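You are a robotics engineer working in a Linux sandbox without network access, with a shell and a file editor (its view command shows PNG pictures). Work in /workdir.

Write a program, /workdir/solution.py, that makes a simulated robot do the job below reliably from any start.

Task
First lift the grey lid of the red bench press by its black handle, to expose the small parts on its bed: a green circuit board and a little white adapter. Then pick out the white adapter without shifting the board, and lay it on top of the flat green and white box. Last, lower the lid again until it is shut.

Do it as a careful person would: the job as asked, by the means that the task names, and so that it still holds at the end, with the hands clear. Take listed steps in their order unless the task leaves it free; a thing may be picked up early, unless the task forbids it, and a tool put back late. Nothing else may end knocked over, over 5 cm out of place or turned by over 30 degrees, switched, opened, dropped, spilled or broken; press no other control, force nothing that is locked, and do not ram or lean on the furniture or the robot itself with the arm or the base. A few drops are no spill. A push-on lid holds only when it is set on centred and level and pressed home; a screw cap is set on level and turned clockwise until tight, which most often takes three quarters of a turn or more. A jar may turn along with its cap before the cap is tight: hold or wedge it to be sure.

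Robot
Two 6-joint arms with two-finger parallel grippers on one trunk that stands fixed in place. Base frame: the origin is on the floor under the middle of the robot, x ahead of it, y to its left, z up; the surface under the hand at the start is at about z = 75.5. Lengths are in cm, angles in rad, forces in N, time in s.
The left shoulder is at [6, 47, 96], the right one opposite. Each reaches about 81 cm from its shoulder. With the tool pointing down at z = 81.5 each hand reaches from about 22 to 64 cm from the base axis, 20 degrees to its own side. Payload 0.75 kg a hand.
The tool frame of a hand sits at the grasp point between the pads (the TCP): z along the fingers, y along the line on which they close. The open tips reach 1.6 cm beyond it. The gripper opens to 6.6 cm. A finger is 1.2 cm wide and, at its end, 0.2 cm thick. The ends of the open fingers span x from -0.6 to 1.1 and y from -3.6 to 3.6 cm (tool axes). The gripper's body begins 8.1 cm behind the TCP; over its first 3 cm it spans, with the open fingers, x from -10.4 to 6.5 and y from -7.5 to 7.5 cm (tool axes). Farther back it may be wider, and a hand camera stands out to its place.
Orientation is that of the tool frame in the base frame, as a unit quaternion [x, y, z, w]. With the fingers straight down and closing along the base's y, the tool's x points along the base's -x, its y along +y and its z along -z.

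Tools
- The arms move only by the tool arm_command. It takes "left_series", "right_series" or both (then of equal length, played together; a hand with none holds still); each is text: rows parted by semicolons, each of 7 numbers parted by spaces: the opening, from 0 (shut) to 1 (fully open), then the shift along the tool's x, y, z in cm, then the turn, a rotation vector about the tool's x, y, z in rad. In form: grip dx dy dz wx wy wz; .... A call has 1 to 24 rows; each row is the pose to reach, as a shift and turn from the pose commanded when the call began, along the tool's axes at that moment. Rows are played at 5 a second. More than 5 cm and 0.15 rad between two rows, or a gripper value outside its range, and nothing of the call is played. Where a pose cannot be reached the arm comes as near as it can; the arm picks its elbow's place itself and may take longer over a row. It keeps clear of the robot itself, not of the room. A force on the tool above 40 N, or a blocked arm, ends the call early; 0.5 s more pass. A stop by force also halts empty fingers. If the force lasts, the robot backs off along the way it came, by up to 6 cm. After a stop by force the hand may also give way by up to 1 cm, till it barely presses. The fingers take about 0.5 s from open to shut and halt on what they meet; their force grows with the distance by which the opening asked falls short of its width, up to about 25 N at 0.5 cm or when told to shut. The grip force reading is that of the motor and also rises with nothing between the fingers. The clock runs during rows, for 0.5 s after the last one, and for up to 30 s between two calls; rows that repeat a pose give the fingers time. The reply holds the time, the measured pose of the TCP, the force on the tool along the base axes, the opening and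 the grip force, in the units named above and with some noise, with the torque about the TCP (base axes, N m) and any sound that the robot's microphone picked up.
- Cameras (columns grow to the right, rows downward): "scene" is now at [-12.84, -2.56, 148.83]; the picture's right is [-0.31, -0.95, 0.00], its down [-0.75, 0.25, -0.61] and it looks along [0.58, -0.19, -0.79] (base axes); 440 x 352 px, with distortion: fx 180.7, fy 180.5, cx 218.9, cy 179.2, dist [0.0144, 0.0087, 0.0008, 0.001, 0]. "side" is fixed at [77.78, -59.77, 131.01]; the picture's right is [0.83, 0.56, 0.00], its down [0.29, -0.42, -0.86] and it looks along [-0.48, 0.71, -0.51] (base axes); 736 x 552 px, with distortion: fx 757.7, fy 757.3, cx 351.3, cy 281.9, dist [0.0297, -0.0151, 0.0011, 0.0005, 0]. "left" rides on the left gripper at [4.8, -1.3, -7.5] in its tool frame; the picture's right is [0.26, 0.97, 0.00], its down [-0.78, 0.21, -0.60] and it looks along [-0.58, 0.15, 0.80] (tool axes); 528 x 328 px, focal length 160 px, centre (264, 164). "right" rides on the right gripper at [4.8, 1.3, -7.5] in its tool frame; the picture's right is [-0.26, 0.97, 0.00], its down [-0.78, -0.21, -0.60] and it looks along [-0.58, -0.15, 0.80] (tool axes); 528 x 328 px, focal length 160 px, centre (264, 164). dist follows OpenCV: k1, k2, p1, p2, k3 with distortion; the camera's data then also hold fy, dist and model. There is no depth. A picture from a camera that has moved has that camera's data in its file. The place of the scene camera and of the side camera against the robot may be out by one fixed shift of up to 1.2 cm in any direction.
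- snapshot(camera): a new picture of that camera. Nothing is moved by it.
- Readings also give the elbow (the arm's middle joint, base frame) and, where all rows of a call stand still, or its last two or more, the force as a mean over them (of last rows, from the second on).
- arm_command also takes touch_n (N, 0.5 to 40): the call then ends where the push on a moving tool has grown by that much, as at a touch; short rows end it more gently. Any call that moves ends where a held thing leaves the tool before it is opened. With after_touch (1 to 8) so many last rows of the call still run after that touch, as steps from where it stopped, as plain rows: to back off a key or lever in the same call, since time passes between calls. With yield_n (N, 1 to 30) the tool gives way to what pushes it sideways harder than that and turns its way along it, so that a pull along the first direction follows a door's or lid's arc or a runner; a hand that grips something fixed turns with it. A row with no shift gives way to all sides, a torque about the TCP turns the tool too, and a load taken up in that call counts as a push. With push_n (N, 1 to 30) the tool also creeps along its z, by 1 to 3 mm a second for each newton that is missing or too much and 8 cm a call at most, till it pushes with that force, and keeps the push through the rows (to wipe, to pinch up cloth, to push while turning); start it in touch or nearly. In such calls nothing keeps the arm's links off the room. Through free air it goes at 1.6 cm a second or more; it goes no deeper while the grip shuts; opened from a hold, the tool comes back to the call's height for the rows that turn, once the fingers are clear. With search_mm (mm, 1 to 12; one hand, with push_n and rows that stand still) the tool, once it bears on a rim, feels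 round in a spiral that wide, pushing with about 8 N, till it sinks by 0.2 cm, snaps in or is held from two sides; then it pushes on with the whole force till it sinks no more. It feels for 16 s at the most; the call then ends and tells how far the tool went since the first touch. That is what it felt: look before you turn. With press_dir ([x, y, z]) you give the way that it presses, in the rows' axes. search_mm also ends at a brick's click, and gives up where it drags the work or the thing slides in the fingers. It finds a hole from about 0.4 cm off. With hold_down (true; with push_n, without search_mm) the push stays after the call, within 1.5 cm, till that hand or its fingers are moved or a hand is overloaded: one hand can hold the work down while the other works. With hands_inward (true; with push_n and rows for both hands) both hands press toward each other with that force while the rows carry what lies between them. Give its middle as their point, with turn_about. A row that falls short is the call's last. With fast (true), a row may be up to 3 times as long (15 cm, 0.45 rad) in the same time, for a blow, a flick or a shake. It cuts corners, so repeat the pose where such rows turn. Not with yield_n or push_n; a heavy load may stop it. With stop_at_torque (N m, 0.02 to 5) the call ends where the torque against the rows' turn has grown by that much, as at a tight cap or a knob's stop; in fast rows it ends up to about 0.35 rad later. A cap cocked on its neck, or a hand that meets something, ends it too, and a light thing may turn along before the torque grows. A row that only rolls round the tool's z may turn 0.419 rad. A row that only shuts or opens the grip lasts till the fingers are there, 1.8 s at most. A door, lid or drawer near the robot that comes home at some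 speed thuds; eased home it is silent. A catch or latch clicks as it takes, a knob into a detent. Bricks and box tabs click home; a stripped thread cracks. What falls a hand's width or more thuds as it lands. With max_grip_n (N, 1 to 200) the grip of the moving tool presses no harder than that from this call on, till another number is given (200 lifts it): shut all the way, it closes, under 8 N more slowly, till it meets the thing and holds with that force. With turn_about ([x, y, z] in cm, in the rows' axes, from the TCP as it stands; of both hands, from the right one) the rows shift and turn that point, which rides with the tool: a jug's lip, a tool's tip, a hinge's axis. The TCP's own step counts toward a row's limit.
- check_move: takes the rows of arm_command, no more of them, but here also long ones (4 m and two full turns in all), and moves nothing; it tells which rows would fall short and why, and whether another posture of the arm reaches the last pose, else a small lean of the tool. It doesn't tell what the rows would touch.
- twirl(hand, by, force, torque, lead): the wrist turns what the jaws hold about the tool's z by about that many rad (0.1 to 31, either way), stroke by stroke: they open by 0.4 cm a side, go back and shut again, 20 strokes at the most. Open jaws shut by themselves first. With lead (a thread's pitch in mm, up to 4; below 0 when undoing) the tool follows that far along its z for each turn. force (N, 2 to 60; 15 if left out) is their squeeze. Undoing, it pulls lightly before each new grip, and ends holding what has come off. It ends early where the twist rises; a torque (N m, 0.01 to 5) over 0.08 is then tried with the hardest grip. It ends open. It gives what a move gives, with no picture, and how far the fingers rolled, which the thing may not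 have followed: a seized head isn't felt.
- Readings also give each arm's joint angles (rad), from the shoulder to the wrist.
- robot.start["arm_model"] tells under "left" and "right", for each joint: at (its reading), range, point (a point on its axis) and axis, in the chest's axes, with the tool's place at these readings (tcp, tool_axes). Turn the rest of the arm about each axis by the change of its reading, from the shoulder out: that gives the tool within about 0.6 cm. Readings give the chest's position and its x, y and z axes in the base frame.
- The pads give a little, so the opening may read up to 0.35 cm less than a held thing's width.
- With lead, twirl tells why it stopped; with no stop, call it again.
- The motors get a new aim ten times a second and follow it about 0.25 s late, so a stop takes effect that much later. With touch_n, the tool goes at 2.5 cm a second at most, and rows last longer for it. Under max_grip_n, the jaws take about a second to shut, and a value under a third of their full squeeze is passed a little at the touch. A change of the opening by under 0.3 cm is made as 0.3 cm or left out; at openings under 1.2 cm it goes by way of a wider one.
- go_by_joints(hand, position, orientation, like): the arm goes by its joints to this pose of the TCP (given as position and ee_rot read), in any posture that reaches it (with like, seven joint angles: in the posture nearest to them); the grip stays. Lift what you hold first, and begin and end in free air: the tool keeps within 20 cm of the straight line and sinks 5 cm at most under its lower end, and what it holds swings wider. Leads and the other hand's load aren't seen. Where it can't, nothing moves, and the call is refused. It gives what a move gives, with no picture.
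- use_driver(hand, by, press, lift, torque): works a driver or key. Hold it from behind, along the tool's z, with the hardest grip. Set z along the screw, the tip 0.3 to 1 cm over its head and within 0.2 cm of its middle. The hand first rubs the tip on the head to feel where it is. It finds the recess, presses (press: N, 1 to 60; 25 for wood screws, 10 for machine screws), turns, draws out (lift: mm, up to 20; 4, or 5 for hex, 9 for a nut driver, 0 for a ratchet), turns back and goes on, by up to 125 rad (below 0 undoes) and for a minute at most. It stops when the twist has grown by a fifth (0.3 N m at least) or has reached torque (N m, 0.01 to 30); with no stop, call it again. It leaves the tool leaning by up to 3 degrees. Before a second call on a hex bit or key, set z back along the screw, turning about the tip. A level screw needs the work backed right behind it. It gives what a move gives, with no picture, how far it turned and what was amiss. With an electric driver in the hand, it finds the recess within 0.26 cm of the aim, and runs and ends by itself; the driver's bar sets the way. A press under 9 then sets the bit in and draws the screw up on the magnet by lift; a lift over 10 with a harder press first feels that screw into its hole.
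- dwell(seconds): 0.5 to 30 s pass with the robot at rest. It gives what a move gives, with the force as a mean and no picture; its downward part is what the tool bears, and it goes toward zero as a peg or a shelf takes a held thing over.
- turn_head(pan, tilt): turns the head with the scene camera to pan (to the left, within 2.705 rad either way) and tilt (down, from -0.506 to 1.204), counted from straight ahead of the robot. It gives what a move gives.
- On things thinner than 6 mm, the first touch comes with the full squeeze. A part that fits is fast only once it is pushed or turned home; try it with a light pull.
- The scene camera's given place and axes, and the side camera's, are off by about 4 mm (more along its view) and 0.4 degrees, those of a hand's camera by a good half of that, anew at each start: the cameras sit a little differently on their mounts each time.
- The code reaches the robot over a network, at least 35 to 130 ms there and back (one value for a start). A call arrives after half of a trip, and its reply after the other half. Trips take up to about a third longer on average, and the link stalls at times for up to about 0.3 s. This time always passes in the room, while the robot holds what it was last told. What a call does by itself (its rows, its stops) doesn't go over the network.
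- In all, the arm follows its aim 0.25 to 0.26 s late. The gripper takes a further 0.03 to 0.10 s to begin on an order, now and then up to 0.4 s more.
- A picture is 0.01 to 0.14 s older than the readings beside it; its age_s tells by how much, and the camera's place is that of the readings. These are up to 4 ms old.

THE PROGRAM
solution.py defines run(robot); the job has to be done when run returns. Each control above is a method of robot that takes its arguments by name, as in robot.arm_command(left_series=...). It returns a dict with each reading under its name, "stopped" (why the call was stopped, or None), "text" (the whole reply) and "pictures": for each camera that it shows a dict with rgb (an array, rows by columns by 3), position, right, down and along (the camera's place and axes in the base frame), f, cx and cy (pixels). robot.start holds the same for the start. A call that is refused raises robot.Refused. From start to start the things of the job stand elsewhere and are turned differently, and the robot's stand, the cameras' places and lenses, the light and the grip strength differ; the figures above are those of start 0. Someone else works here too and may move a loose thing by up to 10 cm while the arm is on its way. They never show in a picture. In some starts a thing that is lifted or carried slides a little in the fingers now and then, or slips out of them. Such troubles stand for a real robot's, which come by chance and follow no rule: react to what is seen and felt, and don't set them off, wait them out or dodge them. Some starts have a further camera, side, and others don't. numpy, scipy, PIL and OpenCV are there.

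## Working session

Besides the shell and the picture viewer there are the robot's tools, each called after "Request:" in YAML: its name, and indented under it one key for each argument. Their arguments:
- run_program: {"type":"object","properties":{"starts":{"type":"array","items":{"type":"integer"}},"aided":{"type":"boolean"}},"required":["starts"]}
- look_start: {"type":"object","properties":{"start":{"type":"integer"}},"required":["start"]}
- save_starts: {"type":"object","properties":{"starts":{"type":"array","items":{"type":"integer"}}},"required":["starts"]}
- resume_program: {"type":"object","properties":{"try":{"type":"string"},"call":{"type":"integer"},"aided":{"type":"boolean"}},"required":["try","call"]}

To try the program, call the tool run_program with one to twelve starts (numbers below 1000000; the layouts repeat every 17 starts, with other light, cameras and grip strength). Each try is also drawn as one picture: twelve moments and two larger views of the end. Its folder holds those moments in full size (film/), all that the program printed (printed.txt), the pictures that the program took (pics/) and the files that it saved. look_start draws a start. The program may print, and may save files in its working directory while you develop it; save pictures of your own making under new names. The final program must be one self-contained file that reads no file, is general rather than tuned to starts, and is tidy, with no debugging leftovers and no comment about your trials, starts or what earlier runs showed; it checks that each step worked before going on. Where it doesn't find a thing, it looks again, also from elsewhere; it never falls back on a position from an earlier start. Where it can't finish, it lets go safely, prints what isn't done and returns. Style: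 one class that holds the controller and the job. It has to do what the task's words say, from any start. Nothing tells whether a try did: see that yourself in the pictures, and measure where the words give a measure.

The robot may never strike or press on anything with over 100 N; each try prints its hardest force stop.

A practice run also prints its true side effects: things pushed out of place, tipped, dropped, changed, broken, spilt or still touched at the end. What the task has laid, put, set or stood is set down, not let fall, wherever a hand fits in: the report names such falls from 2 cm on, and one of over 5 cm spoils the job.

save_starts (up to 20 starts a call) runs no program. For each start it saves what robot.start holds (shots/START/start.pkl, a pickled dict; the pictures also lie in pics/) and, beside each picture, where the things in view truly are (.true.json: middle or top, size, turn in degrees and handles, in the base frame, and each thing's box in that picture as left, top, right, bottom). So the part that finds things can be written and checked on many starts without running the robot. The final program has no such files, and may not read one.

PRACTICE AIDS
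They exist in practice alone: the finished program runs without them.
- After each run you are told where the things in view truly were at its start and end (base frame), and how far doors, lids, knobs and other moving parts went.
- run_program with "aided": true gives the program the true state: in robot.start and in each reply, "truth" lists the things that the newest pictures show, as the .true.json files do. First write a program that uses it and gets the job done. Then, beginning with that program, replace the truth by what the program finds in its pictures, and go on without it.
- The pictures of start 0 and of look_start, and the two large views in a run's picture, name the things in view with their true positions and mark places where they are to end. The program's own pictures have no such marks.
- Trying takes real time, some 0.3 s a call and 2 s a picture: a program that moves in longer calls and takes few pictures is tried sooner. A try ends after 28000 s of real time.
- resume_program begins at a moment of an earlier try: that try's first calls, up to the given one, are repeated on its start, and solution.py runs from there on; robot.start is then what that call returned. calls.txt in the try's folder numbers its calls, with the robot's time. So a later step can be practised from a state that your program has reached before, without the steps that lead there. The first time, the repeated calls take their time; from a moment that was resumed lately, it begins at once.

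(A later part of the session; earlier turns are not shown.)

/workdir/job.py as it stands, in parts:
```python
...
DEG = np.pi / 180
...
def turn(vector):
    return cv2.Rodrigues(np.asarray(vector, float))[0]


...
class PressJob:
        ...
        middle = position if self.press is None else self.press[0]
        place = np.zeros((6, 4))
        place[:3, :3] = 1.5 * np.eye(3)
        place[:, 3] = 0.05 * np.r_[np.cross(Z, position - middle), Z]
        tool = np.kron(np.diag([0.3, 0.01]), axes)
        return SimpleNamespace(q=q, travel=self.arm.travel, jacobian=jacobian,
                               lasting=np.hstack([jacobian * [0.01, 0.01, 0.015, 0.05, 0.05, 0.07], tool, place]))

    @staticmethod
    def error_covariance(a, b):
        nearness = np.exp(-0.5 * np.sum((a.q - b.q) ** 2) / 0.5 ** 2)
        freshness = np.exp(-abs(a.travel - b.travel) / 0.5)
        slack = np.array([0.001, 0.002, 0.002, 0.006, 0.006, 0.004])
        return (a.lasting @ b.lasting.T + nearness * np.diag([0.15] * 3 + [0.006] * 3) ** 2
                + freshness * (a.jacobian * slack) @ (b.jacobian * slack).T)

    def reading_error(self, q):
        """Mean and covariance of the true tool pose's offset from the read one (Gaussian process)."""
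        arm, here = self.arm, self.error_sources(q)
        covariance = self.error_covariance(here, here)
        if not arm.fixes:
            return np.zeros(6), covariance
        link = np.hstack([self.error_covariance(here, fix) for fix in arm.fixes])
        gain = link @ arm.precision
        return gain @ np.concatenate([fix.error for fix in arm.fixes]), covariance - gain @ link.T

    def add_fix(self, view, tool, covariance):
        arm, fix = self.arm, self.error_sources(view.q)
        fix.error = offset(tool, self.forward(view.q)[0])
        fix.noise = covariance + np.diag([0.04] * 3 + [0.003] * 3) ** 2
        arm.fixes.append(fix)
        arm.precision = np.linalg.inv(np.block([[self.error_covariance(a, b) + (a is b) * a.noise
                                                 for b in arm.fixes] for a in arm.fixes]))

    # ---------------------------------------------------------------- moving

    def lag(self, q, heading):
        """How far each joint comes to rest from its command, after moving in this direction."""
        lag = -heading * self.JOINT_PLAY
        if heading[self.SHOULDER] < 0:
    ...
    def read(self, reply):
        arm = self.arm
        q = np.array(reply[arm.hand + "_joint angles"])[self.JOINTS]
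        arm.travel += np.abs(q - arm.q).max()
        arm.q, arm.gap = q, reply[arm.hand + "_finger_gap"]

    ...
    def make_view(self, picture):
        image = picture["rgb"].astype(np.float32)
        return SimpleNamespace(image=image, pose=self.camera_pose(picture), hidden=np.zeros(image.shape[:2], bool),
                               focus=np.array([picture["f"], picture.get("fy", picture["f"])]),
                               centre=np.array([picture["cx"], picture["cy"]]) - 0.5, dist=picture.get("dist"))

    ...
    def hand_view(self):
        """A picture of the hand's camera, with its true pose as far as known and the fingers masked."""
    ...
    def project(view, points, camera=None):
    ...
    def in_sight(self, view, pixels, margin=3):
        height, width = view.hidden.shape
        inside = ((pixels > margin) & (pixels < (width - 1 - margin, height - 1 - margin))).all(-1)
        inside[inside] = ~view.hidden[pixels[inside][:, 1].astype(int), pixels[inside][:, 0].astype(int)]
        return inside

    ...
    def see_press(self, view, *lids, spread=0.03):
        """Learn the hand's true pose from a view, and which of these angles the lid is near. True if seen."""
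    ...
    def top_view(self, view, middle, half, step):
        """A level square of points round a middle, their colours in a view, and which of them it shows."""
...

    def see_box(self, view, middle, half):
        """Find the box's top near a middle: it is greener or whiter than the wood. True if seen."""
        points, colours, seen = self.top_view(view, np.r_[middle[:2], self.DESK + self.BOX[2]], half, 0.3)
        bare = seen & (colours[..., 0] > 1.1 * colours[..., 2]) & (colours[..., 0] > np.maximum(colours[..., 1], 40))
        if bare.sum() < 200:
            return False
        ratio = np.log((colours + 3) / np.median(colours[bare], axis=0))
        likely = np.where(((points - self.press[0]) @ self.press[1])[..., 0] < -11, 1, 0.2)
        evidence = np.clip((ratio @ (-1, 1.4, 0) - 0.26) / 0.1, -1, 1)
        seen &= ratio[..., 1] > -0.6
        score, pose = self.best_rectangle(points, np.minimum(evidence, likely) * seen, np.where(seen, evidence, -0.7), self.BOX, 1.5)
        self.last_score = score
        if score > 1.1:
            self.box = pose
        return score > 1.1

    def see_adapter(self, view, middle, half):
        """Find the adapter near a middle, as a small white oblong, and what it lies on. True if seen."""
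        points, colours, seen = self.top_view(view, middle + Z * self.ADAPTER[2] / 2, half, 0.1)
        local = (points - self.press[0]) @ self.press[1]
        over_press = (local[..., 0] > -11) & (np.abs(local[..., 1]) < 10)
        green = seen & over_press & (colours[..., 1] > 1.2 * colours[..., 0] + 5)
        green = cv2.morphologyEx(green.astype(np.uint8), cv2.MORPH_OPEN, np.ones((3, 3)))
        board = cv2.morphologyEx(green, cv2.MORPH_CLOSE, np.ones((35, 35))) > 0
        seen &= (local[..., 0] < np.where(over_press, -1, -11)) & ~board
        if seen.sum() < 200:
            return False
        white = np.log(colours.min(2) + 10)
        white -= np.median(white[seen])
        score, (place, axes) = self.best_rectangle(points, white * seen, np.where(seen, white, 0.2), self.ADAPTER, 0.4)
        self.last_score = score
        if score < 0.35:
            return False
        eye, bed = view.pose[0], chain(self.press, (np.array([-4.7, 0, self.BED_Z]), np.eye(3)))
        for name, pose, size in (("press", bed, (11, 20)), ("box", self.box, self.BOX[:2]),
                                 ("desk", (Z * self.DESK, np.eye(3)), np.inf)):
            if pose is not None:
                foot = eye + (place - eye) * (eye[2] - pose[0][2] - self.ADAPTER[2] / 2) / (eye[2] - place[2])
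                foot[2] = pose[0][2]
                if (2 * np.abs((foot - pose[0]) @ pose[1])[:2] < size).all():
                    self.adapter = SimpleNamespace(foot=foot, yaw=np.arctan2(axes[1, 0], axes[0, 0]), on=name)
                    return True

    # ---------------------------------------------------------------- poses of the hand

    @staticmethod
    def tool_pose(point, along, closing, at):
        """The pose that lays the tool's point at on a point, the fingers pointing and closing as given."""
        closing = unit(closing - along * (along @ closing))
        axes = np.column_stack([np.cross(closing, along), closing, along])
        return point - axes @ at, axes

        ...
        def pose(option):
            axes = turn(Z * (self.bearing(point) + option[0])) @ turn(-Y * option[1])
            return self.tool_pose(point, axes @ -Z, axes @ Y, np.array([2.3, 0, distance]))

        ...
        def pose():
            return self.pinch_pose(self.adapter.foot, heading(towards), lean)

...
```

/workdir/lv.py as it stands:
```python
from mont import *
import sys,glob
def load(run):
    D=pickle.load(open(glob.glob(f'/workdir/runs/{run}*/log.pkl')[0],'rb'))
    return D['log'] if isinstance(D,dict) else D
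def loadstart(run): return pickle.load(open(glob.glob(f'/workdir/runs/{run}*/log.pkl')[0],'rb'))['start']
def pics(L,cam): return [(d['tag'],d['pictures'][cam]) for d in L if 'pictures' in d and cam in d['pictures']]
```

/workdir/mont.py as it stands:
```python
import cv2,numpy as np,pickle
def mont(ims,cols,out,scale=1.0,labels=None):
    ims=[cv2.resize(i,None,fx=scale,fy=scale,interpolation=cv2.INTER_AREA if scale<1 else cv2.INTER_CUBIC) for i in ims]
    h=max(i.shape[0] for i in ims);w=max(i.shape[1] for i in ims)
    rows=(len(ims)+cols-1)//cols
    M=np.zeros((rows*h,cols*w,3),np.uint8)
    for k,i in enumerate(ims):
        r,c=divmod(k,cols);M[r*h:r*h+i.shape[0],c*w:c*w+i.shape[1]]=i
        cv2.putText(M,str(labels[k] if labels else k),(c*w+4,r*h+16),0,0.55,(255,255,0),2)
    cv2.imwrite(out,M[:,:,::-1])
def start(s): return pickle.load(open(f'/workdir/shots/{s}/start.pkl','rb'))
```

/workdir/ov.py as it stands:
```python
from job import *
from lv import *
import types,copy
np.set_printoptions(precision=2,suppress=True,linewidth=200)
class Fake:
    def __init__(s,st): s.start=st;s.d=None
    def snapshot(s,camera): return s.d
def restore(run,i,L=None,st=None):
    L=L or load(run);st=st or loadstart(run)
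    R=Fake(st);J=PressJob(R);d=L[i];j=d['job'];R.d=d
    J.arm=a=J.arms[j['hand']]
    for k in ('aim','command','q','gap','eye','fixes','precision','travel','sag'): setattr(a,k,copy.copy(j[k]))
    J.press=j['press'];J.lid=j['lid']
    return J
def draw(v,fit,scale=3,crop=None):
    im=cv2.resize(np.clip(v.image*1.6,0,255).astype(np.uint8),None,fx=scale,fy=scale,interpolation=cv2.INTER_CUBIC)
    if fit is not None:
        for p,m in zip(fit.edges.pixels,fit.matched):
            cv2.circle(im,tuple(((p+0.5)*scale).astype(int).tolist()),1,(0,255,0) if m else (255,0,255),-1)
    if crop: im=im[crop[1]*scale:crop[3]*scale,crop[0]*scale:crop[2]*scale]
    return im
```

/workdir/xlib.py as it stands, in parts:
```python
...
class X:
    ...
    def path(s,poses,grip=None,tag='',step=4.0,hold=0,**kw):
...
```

View /workdir/v/a.png

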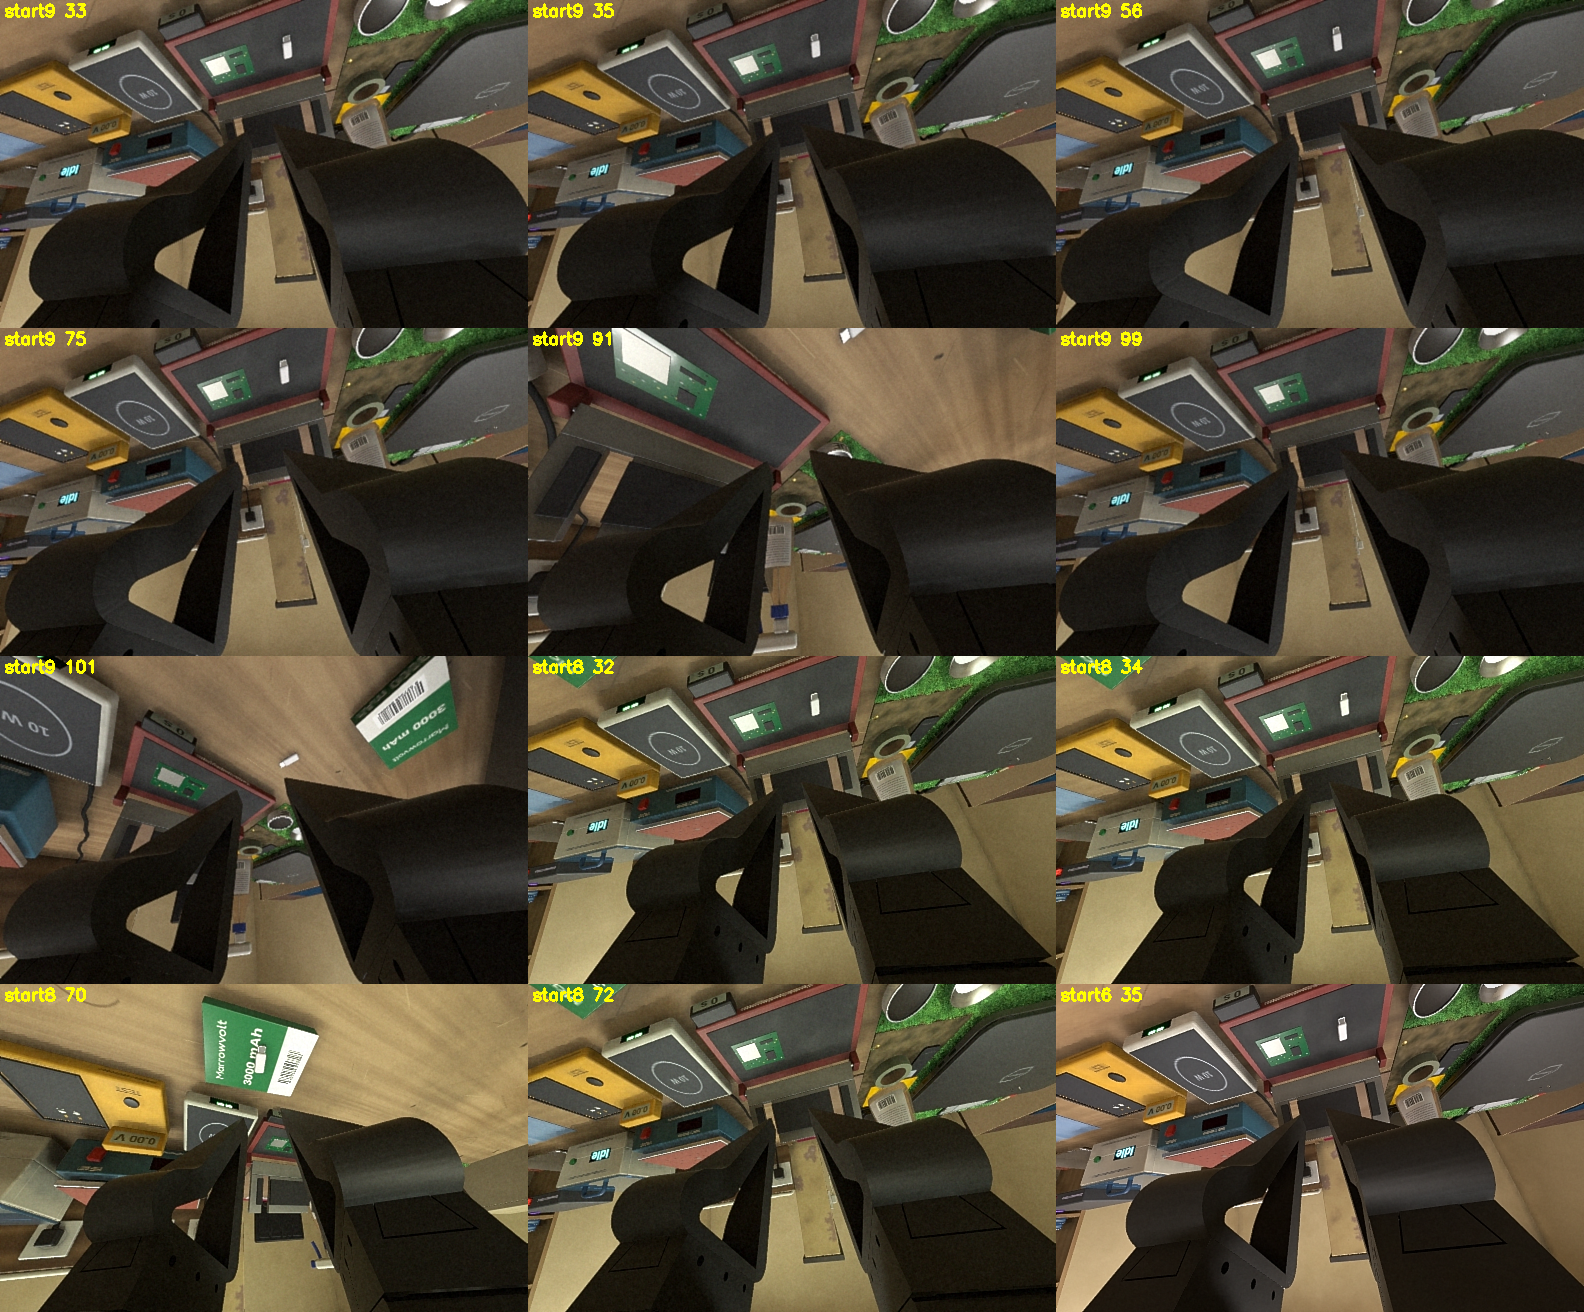

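```bash
cd /workdir && cp job.py job_v2.py && python - <<'EOF'
import re
s=open('job.py').read()
a=s.index("    @staticmethod\n    def best_rectangle");b=s.index("    def see_box")
s=s[:a]+'''    @staticmethod
    def best_rectangle(points, inside, around, size, rim, allowed=True):
        """Score and pose of the rectangle whose inside stands out most from each of its four sides."""
        step = points[0, 1, 0] - points[0, 0, 0]
        count = int((np.hypot(*size[:2]) / 2 + 1.5 * rim) / step) + 1
        grid = np.dstack(np.meshgrid(*[np.arange(-count, count + 1) * step] * 2))
        half, found = size[:2] / 2, []

        def mean_over(evidence, offsets, extent):
            kernel = np.clip((extent - np.abs(offsets)) / step + 0.5, 0, 1).prod(2)
            return cv2.filter2D(evidence.astype(np.float32), -1, kernel / kernel.sum(), borderType=cv2.BORDER_REPLICATE)

        yaws = np.arange(0, 180, 6) * DEG
        for yaw in yaws:
            local = grid @ turn(Z * yaw)[:2, :2]
            sides = np.array([mean_over(around, local - way * (half + rim), np.where(way, rim / 2, half))
                              for way in np.array([(1, 0), (-1, 0), (0, 1), (0, -1)])])
            found.append((mean_over(inside, local, half) - 0.8 * sides.max(0) - 0.2 * sides.mean(0)) * allowed)
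        scores = np.reshape(found, (len(yaws), -1))
        best = scores.max(0).argmax()
        weights = (scores[:, best] - 0.7 * scores.max()).clip(0)
        return scores.max(), (points.reshape(-1, 3)[best], turn(Z * np.angle(weights @ np.exp(2j * yaws)) / 2))

'''+s[b:]
a=s.index("        points, colours, seen = self.top_view(view, middle + Z * self.ADAPTER[2] / 2");b=s.index("        self.last_score = score\n        if score < 0.35")
s=s[:a]+'''        points, colours, seen = self.top_view(view, middle + Z * self.ADAPTER[2] / 2, half + 1, 0.1)
        if seen.sum() < 200:
            return False
        local = (points - self.press[0]) @ self.press[1]
        over_press = (local[..., 0] > -11) & (np.abs(local[..., 1]) < 10)
        board = seen & over_press & (colours[..., 1] > 1.2 * colours[..., 0] + 5)
        board = cv2.morphologyEx(board.astype(np.uint8), cv2.MORPH_OPEN, np.ones((3, 3)))
        allowed = ((local[..., 0] < np.where(over_press, -1, -11)) & (np.linalg.norm((points - middle)[..., :2], axis=2) < half)
                   & (cv2.distanceTransform(1 - board, cv2.DIST_L2, 3) > 14))
        white = np.log(colours.min(2) + 10)
        white = cv2.morphologyEx(white, cv2.MORPH_OPEN, cv2.getStructuringElement(cv2.MORPH_ELLIPSE, (7, 7)))
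        white -= np.median(white[seen])
        score, (place, axes) = self.best_rectangle(points, white * seen, np.where(seen, white, 0.5), self.ADAPTER, 0.5, allowed)
'''+s[b:]
open('job.py','w').write(s)
EOF
python ta.py 011_start7 012_start9 012_start6 012_start8; grep -l "out of reach" runs/01[12]*/calls.txt; python - <<'EOF'
import sys; sys.path.insert(0,'/workdir')
from lv import *
for r in '011_start7 012_start9 012_start6 012_start8 012_start21'.split():
    L=load(r); print(r,[(i,d['stopped'][:60]) for i,d in enumerate(L) if d.get('stopped')][:3],sum('out of reach' in d.get('text','') for d in L))
st=loadstart('011_start7');print(st['arm_model']['right']['range'])
EOF
```

```text
011_start7 31 survey vis 0.97 [0.25 0.11] yaw err -1 other ['0.44 [-10.22  -6.43  -3.7 ]', '0.43 [-10.21  -6.38  -3.7 ]']
011_start7 33 survey vis 0.97 [0.25 0.11] yaw err 0 other ['0.42 [-10.41  -6.45  -3.7 ]', '0.41 [-10.19  -8.58  -3.7 ]']
011_start7 35 pick_a vis 1.00 [0.24 0.  ] yaw err 0 other ['0.44 [-10.59  -6.79  -3.7 ]', '0.41 [-10.6   -6.87  -3.7 ]']
011_start7 41 pick_a vis 0.90 [ 0.36 -0.11] yaw err 1 other ['0.15 ', '0.40 [-6.08 -5.07 -1.76]']
011_start7 70 find_a vis 0.84 [0.73 0.82] yaw err -2 other ['0.49 [-19.77 -11.81  -3.7 ]', '0.46 [-19.6  -11.86  -3.7 ]']
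011_start7 72 survey --- 0.00 None None other ['0.43 [-10.22  -8.65  -3.7 ]', '0.44 [-10.21  -6.41  -3.7 ]']
012_start9 33 survey vis 1.03 [0.25 0.11] yaw err 0 other ['0.37 [-10.24  -8.53  -3.7 ]', '0.36 [-10.25  -8.46  -3.7 ]']
012_start9 35 survey vis 0.98 [0.24 0.01] yaw err 2 other ['0.38 [-10.22  -8.47  -3.7 ]', '0.39 [-10.24  -8.5   -3.7 ]']
012_start9 37 pick_a vis 1.02 [ 0.49 -0.02] yaw err -3 other ['0.08 ', '0.38 [-9.75 -7.8  -3.7 ]']
012_start9 39 pick_a vis 0.91 [ 0.82 -0.15] yaw err -5 other ['0.08 ', '0.39 [-5.91 -5.18 -1.76]']
012_start9 56 survey vis 1.03 [0.24 0.11] yaw err 0 other ['0.35 ', '0.39 [-10.3   -8.53  -3.7 ]']
012_start9 58 pick_a vis 1.04 [ 0.36 -0.01] yaw err 0 other ['0.18 ', '0.45 [-10.01  -7.15  -3.7 ]']
012_start9 64 pick_a vis 1.04 [ 0.48 -0.  ] yaw err 0 other ['0.10 ', '0.24 ']
012_start9 75 survey vis 1.03 [0.24 0.11] yaw err 0 other ['0.39 [-10.29  -8.59  -3.7 ]', '0.37 [-10.43  -8.43  -3.7 ]']
012_start9 77 pick_a vis 1.03 [ 0.46 -0.01] yaw err 0 other ['0.15 ', '0.43 [-10.26  -7.27  -3.7 ]']
012_start9 79 pick_a vis 1.01 [ 0.47 -0.01] yaw err -3 other ['0.06 ', '0.27 ']
012_start9 91 find_a --- 0.03 None None other ['0.16 ', '0.29 ']
012_start9 93 pick_a --- 0.00 None None other ['0.32 ', '0.35 [-10.37  -8.12  -3.7 ]']
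012_start9 96 pick_a --- 0.00 None None other ['0.37 [-11.04 -14.84  -3.7 ]', '0.33 ']
012_start9 99 survey --- 0.00 None None other ['0.40 [-10.35  -8.55  -3.7 ]', '0.41 [-10.35  -8.5   -3.7 ]']
012_start9 101 find_a vis 0.65 [-0.   0.1] yaw err -2 other ['0.23 ', '0.24 ']
012_start9 103 pick_a vis 0.64 [-0.2 -0. ] yaw err 1 other ['0.44 [-26.37  10.49  -3.7 ]', '0.45 [-26.5   10.38  -3.7 ]']
012_start9 106 pick_a vis 0.57 [-0.2 -0. ] yaw err -1 other ['0.15 ', '0.36 [-27.11   9.39  -3.7 ]']
012_start6 35 survey vis 1.00 [0.35 0.01] yaw err 2 other ['0.44 [-10.24  -6.32  -3.7 ]', '0.47 [-10.02  -6.7   -3.7 ]']
012_start6 37 survey vis 0.98 [0.45 0.11] yaw err -1 other ['0.41 [-10.13  -6.37  -3.7 ]', '0.43 [-10.32  -8.51  -3.7 ]']
012_start6 39 pick_a vis 1.00 [ 0.24 -0.01] yaw err 0 other ['0.24 ', '0.37 [-10.25  -7.12  -3.7 ]']
012_start6 41 pick_a vis 0.89 [ 0.25 -0.12] yaw err 0 other ['0.21 ', '0.43 [-5.72 -5.48 -1.76]']
012_start6 72 find_a vis 0.82 [0.72 1.3 ] yaw err -2 other ['0.44 [-30.63  -6.31  -3.7 ]', '0.40 [-30.33  -6.23  -3.7 ]']
012_start6 74 survey --- 0.00 None None other ['0.42 [-10.22  -8.55  -3.7 ]', '0.41 [-10.29  -8.61  -3.7 ]']
012_start8 32 survey vis 1.01 [0.25 0.11] yaw err 0 other ['0.45 [-10.08  -6.34  -3.7 ]', '0.46 [-10.34  -8.58  -3.7 ]']
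012_start8 34 survey vis 1.02 [0.25 0.11] yaw err 0 other ['0.46 [-10.08  -6.37  -3.7 ]', '0.44 [-10.24  -8.61  -3.7 ]']
012_start8 36 pick_a vis 1.04 [0.35 0.  ] yaw err -2 other ['0.51 [-10.16  -6.8   -3.7 ]', '0.55 [-10.14  -6.93  -3.7 ]']
012_start8 38 pick_a vis 0.96 [ 0.36 -0.01] yaw err -2 other ['0.06 ', '0.35 ']
012_start8 70 find_a vis 0.93 [1.14 0.67] yaw err -2 other ['0.53 [-19.02 -14.39  -3.7 ]', '0.48 [-17.7  -14.27  -3.7 ]']
012_start8 72 survey --- -0.00 None None other ['0.46 [-10.14  -6.35  -3.7 ]', '0.44 [-10.3   -8.37  -3.7 ]']
011_start7 [] 0
012_start9 [(86, 'stopped in row 4 (right hand): the held thing left the tool;')] 0
012_start6 [] 0
012_start8 [] 0
012_start21 [(11, 'stopped in row 6 (right hand): the force on the tool passed '), (25, 'stopped in row 3 (right hand): the force on the tool passed '), (27, 'stopped in row 4 (right hand): the force on the tool passed ')] 0
[[-3.05433, 3.05433], [-1.81514, 1.22173], [0.0, 0.0], [0.03491, 3.10669], [-3.05433, 3.05433], [-1.8326, 2.19911], [-3.05433, 3.05433]]
```

```bash
cd /workdir && python - <<'EOF'
s=open('job.py').read()
def between(a,b,new):
    global s
    i=s.index(a);j=s.index(b,i)
    s=s[:i]+new+s[j:]
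def rep(a,b):
    global s
    assert s.count(a)==1,(a,s.count(a))
    s=s.replace(a,b)

between("    def see_adapter(","    # ---------------------------------------------------------------- poses of the hand",'''    def over_box(self, points, margin=0.0):
        if self.box is None:
            return np.zeros(points.shape[:-1], bool)
        return (np.abs((points - self.box[0]) @ self.box[1])[..., :2] < self.BOX[:2] / 2 + margin).all(-1)

    def over_press(self, points, margin=0.0):
        local = ((points - self.press[0]) @ self.press[1])[..., :2]
        return np.any([((local > np.array(low[:2]) - margin) & (local < np.array(high[:2]) + margin)).all(-1)
                       for low, high, _ in self.BASE_PARTS], axis=0)

    def open_to_view(self, support, view, points, colours):
        """Which points lie on this support, and neither on the circuit board nor behind something."""
        depth = ((points - self.press[0]) @ self.press[1])[..., 0]
        if support == "box":
            return self.over_box(points)
        if support == "press":
            board = self.over_press(points) & (colours[..., 1] > 1.2 * colours[..., 0] + 5)
            board = cv2.morphologyEx(board.astype(np.uint8), cv2.MORPH_OPEN, np.ones((3, 3)))
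            return self.over_press(points, -0.4) & (depth < -1) & (cv2.distanceTransform(1 - board, cv2.DIST_L2, 3) > 14)
        above = points + (view.pose[0] - points) * 1.5 / (view.pose[0][2] - self.DESK)
        return (depth < -8) & ~(self.over_press(points, 0.3) | self.over_press(above, 1)
                                | self.over_box(points, 0.3) | self.over_box(above, 1))

    def see_adapter(self, view, middle, radius):
        """Find the adapter near a middle, as a small solid white oblong, and what it lies on. True if seen."""
        found = []
        for support, height, least in (("press", self.press[0][2] + self.BED_Z, 0.62),
                                       ("box", self.DESK + self.BOX[2], 0.62), ("desk", self.DESK, 0.42)):
            points, colours, seen = self.top_view(view, np.r_[middle[:2], height + self.ADAPTER[2] / 2], radius + 2, 0.1)
            allowed = (seen & self.open_to_view(support, view, points, colours)
                       & (np.linalg.norm((points - middle)[..., :2], axis=2) < radius))
            if allowed.sum() > 100:
                white = cv2.morphologyEx(np.log(colours.min(2) + 10), cv2.MORPH_OPEN,
                                         cv2.getStructuringElement(cv2.MORPH_ELLIPSE, (7, 7)))
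                white -= np.median(white[allowed])
                score, (place, axes) = self.best_rectangle(points, white * seen, np.where(seen, white, 0.5),
                                                           self.ADAPTER, 0.5, allowed)
                found.append(SimpleNamespace(foot=np.r_[place[:2], height], yaw=np.arctan2(axes[1, 0], axes[0, 0]),
                                             on=support, score=score / least))
        self.last_found = found
        best = max(found, key=lambda adapter: adapter.score, default=None)
        if best is None or best.score < 1:
            return False
        self.adapter = best
        return True

''')
open('job.py','w').write(s)
EOF
cat > ta.py <<'EOF'
from ov import *
import sys
for r in sys.argv[1:]:
    L=load(r);st=loadstart(r);T={};box=None
    for i,d in enumerate(L):
        T.update(d['truth'])
        if 'right' not in d.get('pictures',{}) or d['tag'] not in('open','survey','pick_adapter','find_adapter') or T.get('press lid',{}).get('now',0)<80 or 'white usb adapter' not in T: continue
        J=restore(r,i,L,st);v=J.hand_view();J.lid=J.OPEN
        t=T['white usb adapter'];p=np.array(t['centre'])+J.press[0]-T['press lid']['pivot']-Z*.3
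        J.see_box(J.make_view(st['pictures']['scene']),np.array([35,0]),48);J.see_box(v,J.box[0],12)
        if p[0]>J.press[0][0]-11 and d['tag']!='find_adapter': J.see_press(v,J.OPEN,J.UPRIGHT)
        px=J.project(v,p);vis=J.in_sight(v,px[None])[0]
        ok=J.see_adapter(v,p,4);a=J.adapter
        if a and vis:
            m=np.zeros(v.hidden.shape,np.uint8);c=np.array([(x,y,z) for x in(-1.9,1.9) for y in(-.9,.9) for z in(0,.7)])@turn(Z*a.yaw).T+a.foot
            cv2.fillConvexPoly(m,cv2.convexHull(J.project(v,c).astype(np.int32)),1);v.image=cv2.inpaint(v.image.astype(np.uint8),m,3,cv2.INPAINT_TELEA).astype(np.float32)
        eye=v.pose[0]+v.pose[1]@(0,-4,12)
        J.see_adapter(v,eye,13)
        print(r[-6:],i,d['tag'][:4],'vis' if vis else '---',a and '%s %.2f %s %d'%(a.on,a.score,(a.foot-p)[:2].round(1),(a.yaw/DEG-t['yaw'])%180-90),'|',' '.join('%s %.2f%s'%(f.on[0],f.score,(f.foot-J.press[0])[:2].round(0) if f.score>.75 else '') for f in J.last_found))
EOF
time python ta.py 011_start7 012_start9 012_start6 012_start8
```

```text
start7 31 surv vis press 1.55 [0.2 0.1] -1 | p 0.60 d 0.06
start7 33 surv vis press 1.52 [0.2 0.1] 0 | p 0.55 d 0.26
start7 35 pick vis press 1.61 [0.2 0.1] -1 | p 0.56 d 0.05
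start7 41 pick vis press 1.46 [ 0.4 -0.1] 1 | p 0.71 d 0.01
start7 70 find vis box 1.36 [-0.   0.2] -2 | b 0.70 d 0.89[-10. -16.]
start7 72 surv --- None | p 0.61 d 0.49
start9 33 surv vis press 1.63 [0.2 0.1] 0 | p 0.55 d 0.56
start9 35 surv vis press 1.60 [0.2 0.1] 0 | p 0.59 d 0.60
start9 37 pick vis press 1.64 [ 0.5 -0. ] -4 | p 0.44 d 0.12
start9 39 pick vis press 1.51 [ 0.8 -0.2] -5 | p 0.15 d 0.04
start9 56 surv vis press 1.64 [ 0.3 -0. ] 2 | p 0.53 d 0.33
start9 58 pick vis press 1.70 [ 0.4 -0. ] -1 | p 0.67 d 0.04
start9 64 pick vis press 1.70 [ 0.5 -0. ] 0 | p 0.27 d 0.35
start9 75 surv vis press 1.68 [0.3 0.1] 0 | p 0.57 d 0.45
start9 77 pick vis press 1.69 [ 0.4 -0. ] 0 | p 0.67 d 0.04
start9 79 pick vis press 1.63 [ 0.4 -0. ] -3 | p 0.30 d 0.09
start9 91 find --- None | p 0.44 d 0.07
start9 93 pick --- None | p 0.56 d 0.90[-10. -13.]
start9 96 pick --- None | p 0.56 d 1.01[-11. -15.]
start9 99 surv --- None | p 0.56 d 0.58
start9 101 find vis desk 1.55 [-0.   0.1] -2 | p 0.31 b 0.48 d 0.11
start9 103 pick vis desk 1.53 [-0.2 -0. ] 1 | p 0.15 b 0.76[-26.  10.] d 0.13
start9 106 pick vis desk 1.35 [-0.2 -0. ] -1 | p 0.07 b 0.58 d 0.11
start6 35 surv vis press 1.60 [0.3 0.1] 0 | p 0.67 d 0.58
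start6 37 surv vis press 1.59 [0.4 0.1] -1 | p 0.62 d 0.51
start6 39 pick vis press 1.62 [ 0.2 -0. ] 0 | p 0.56 d 0.07
start6 41 pick vis press 1.50 [ 0.2 -0.1] 0 | p 0.21 d 0.05
start6 72 find vis box 1.33 [0.1 0.6] -2 | b 0.58 d 0.12
start6 74 surv --- None | p 0.65 d 0.66
start8 32 surv vis press 1.62 [0.3 0.1] 0 | p 0.82[-11.  -6.] d 0.23
start8 34 surv vis press 1.67 [0.3 0.1] 0 | p 0.76[-11.  -6.] d 0.43
start8 36 pick vis press 1.68 [ 0.3 -0. ] -1 | p 0.89[-11.  -6.] d 0.19
start8 38 pick vis press 1.54 [ 0.4 -0. ] -2 | p 0.40 d 0.01
start8 70 find vis box 1.50 [0.3 0.2] -2 | p 0.23 b 0.78[-18. -15.] d 1.02[ -9. -16.]
start8 72 surv --- None | p 0.74 d 0.56
real	2m7.787s
user	2m6.986s
sys	0m0.580s
```

```bash
cd /workdir && python - <<'EOF'
s=open('job.py').read()
def between(a,b,new):
    global s
    i=s.index(a);j=s.index(b,i)
    s=s[:i]+new+s[j:]
between("                white = cv2.morphologyEx(np.log(colours.min(2) + 10)","                found.append(SimpleNamespace(foot",'''                levels = np.log(colours + 10)
                white = cv2.morphologyEx(levels.min(2), cv2.MORPH_OPEN, cv2.getStructuringElement(cv2.MORPH_ELLIPSE, (7, 7)))
                white, blue = (shade - np.median(shade[allowed]) for shade in (white, levels[..., 2] - levels[..., 0]))
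                around = np.where(seen, np.maximum(white, blue if support == "desk" else white), 0.5)
                score, (place, axes) = self.best_rectangle(points, white * seen, around, self.ADAPTER, 0.5, allowed)
''')
open('job.py','w').write(s)
EOF
sed -i "s/ or d\['tag'\] not in/ or (len(sys.argv)>1 and d['tag']=='survey' and i%3) or d['tag'] not in/" ta.py; (python ta.py 011_start7 012_start8 & python ta.py 012_start9 > /tmp/b.txt; wait; cat /tmp/b.txt)
```

```text
start7 33 surv vis press 1.52 [0.2 0.1] 0 | p 0.55 d 0.10
start7 35 pick vis press 1.61 [0.2 0.1] -1 | p 0.56 d -0.00
start7 41 pick vis press 1.46 [ 0.4 -0.1] 1 | p 0.71 d -0.00
start7 70 find vis box 1.36 [-0.   0.2] -2 | b 0.70 d 0.09
start7 72 surv --- None | p 0.61 d 0.39
start8 36 pick vis press 1.68 [ 0.3 -0. ] -1 | p 0.89[-11.  -6.] d -0.00
start8 38 pick vis press 1.54 [ 0.4 -0. ] -2 | p 0.40 d -0.00
start8 70 find vis box 1.50 [0.3 0.2] -2 | p 0.23 b 0.78[-18. -15.] d 0.10
start8 72 surv --- None | p 0.74 d -0.00
start9 33 surv vis press 1.63 [0.2 0.1] 0 | p 0.55 d -0.00
start9 37 pick vis press 1.64 [ 0.5 -0. ] -4 | p 0.44 d 0.09
start9 39 pick vis press 1.51 [ 0.8 -0.2] -5 | p 0.15 d 0.02
start9 58 pick vis press 1.70 [ 0.4 -0. ] -1 | p 0.67 d 0.01
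start9 64 pick vis press 1.70 [ 0.5 -0. ] 0 | p 0.27 d 0.28
start9 75 surv vis press 1.68 [0.3 0.1] 0 | p 0.57 d -0.00
start9 77 pick vis press 1.69 [ 0.4 -0. ] 0 | p 0.67 d 0.01
start9 79 pick vis press 1.63 [ 0.4 -0. ] -3 | p 0.30 d 0.06
start9 91 find --- None | p 0.44 d 0.07
start9 93 pick --- None | p 0.56 d 0.12
start9 96 pick --- None | p 0.56 d 0.10
start9 99 surv --- None | p 0.56 d 0.07
start9 101 find vis desk 1.50 [-0.   0.1] 0 | p 0.31 b 0.48 d 0.11
start9 103 pick vis desk 1.44 [-0.1 -0. ] 2 | p 0.15 b 0.76[-26.  10.] d 0.11
start9 106 pick vis desk 1.26 [-0.1 -0. ] -2 | p 0.07 b 0.58 d 0.12
```

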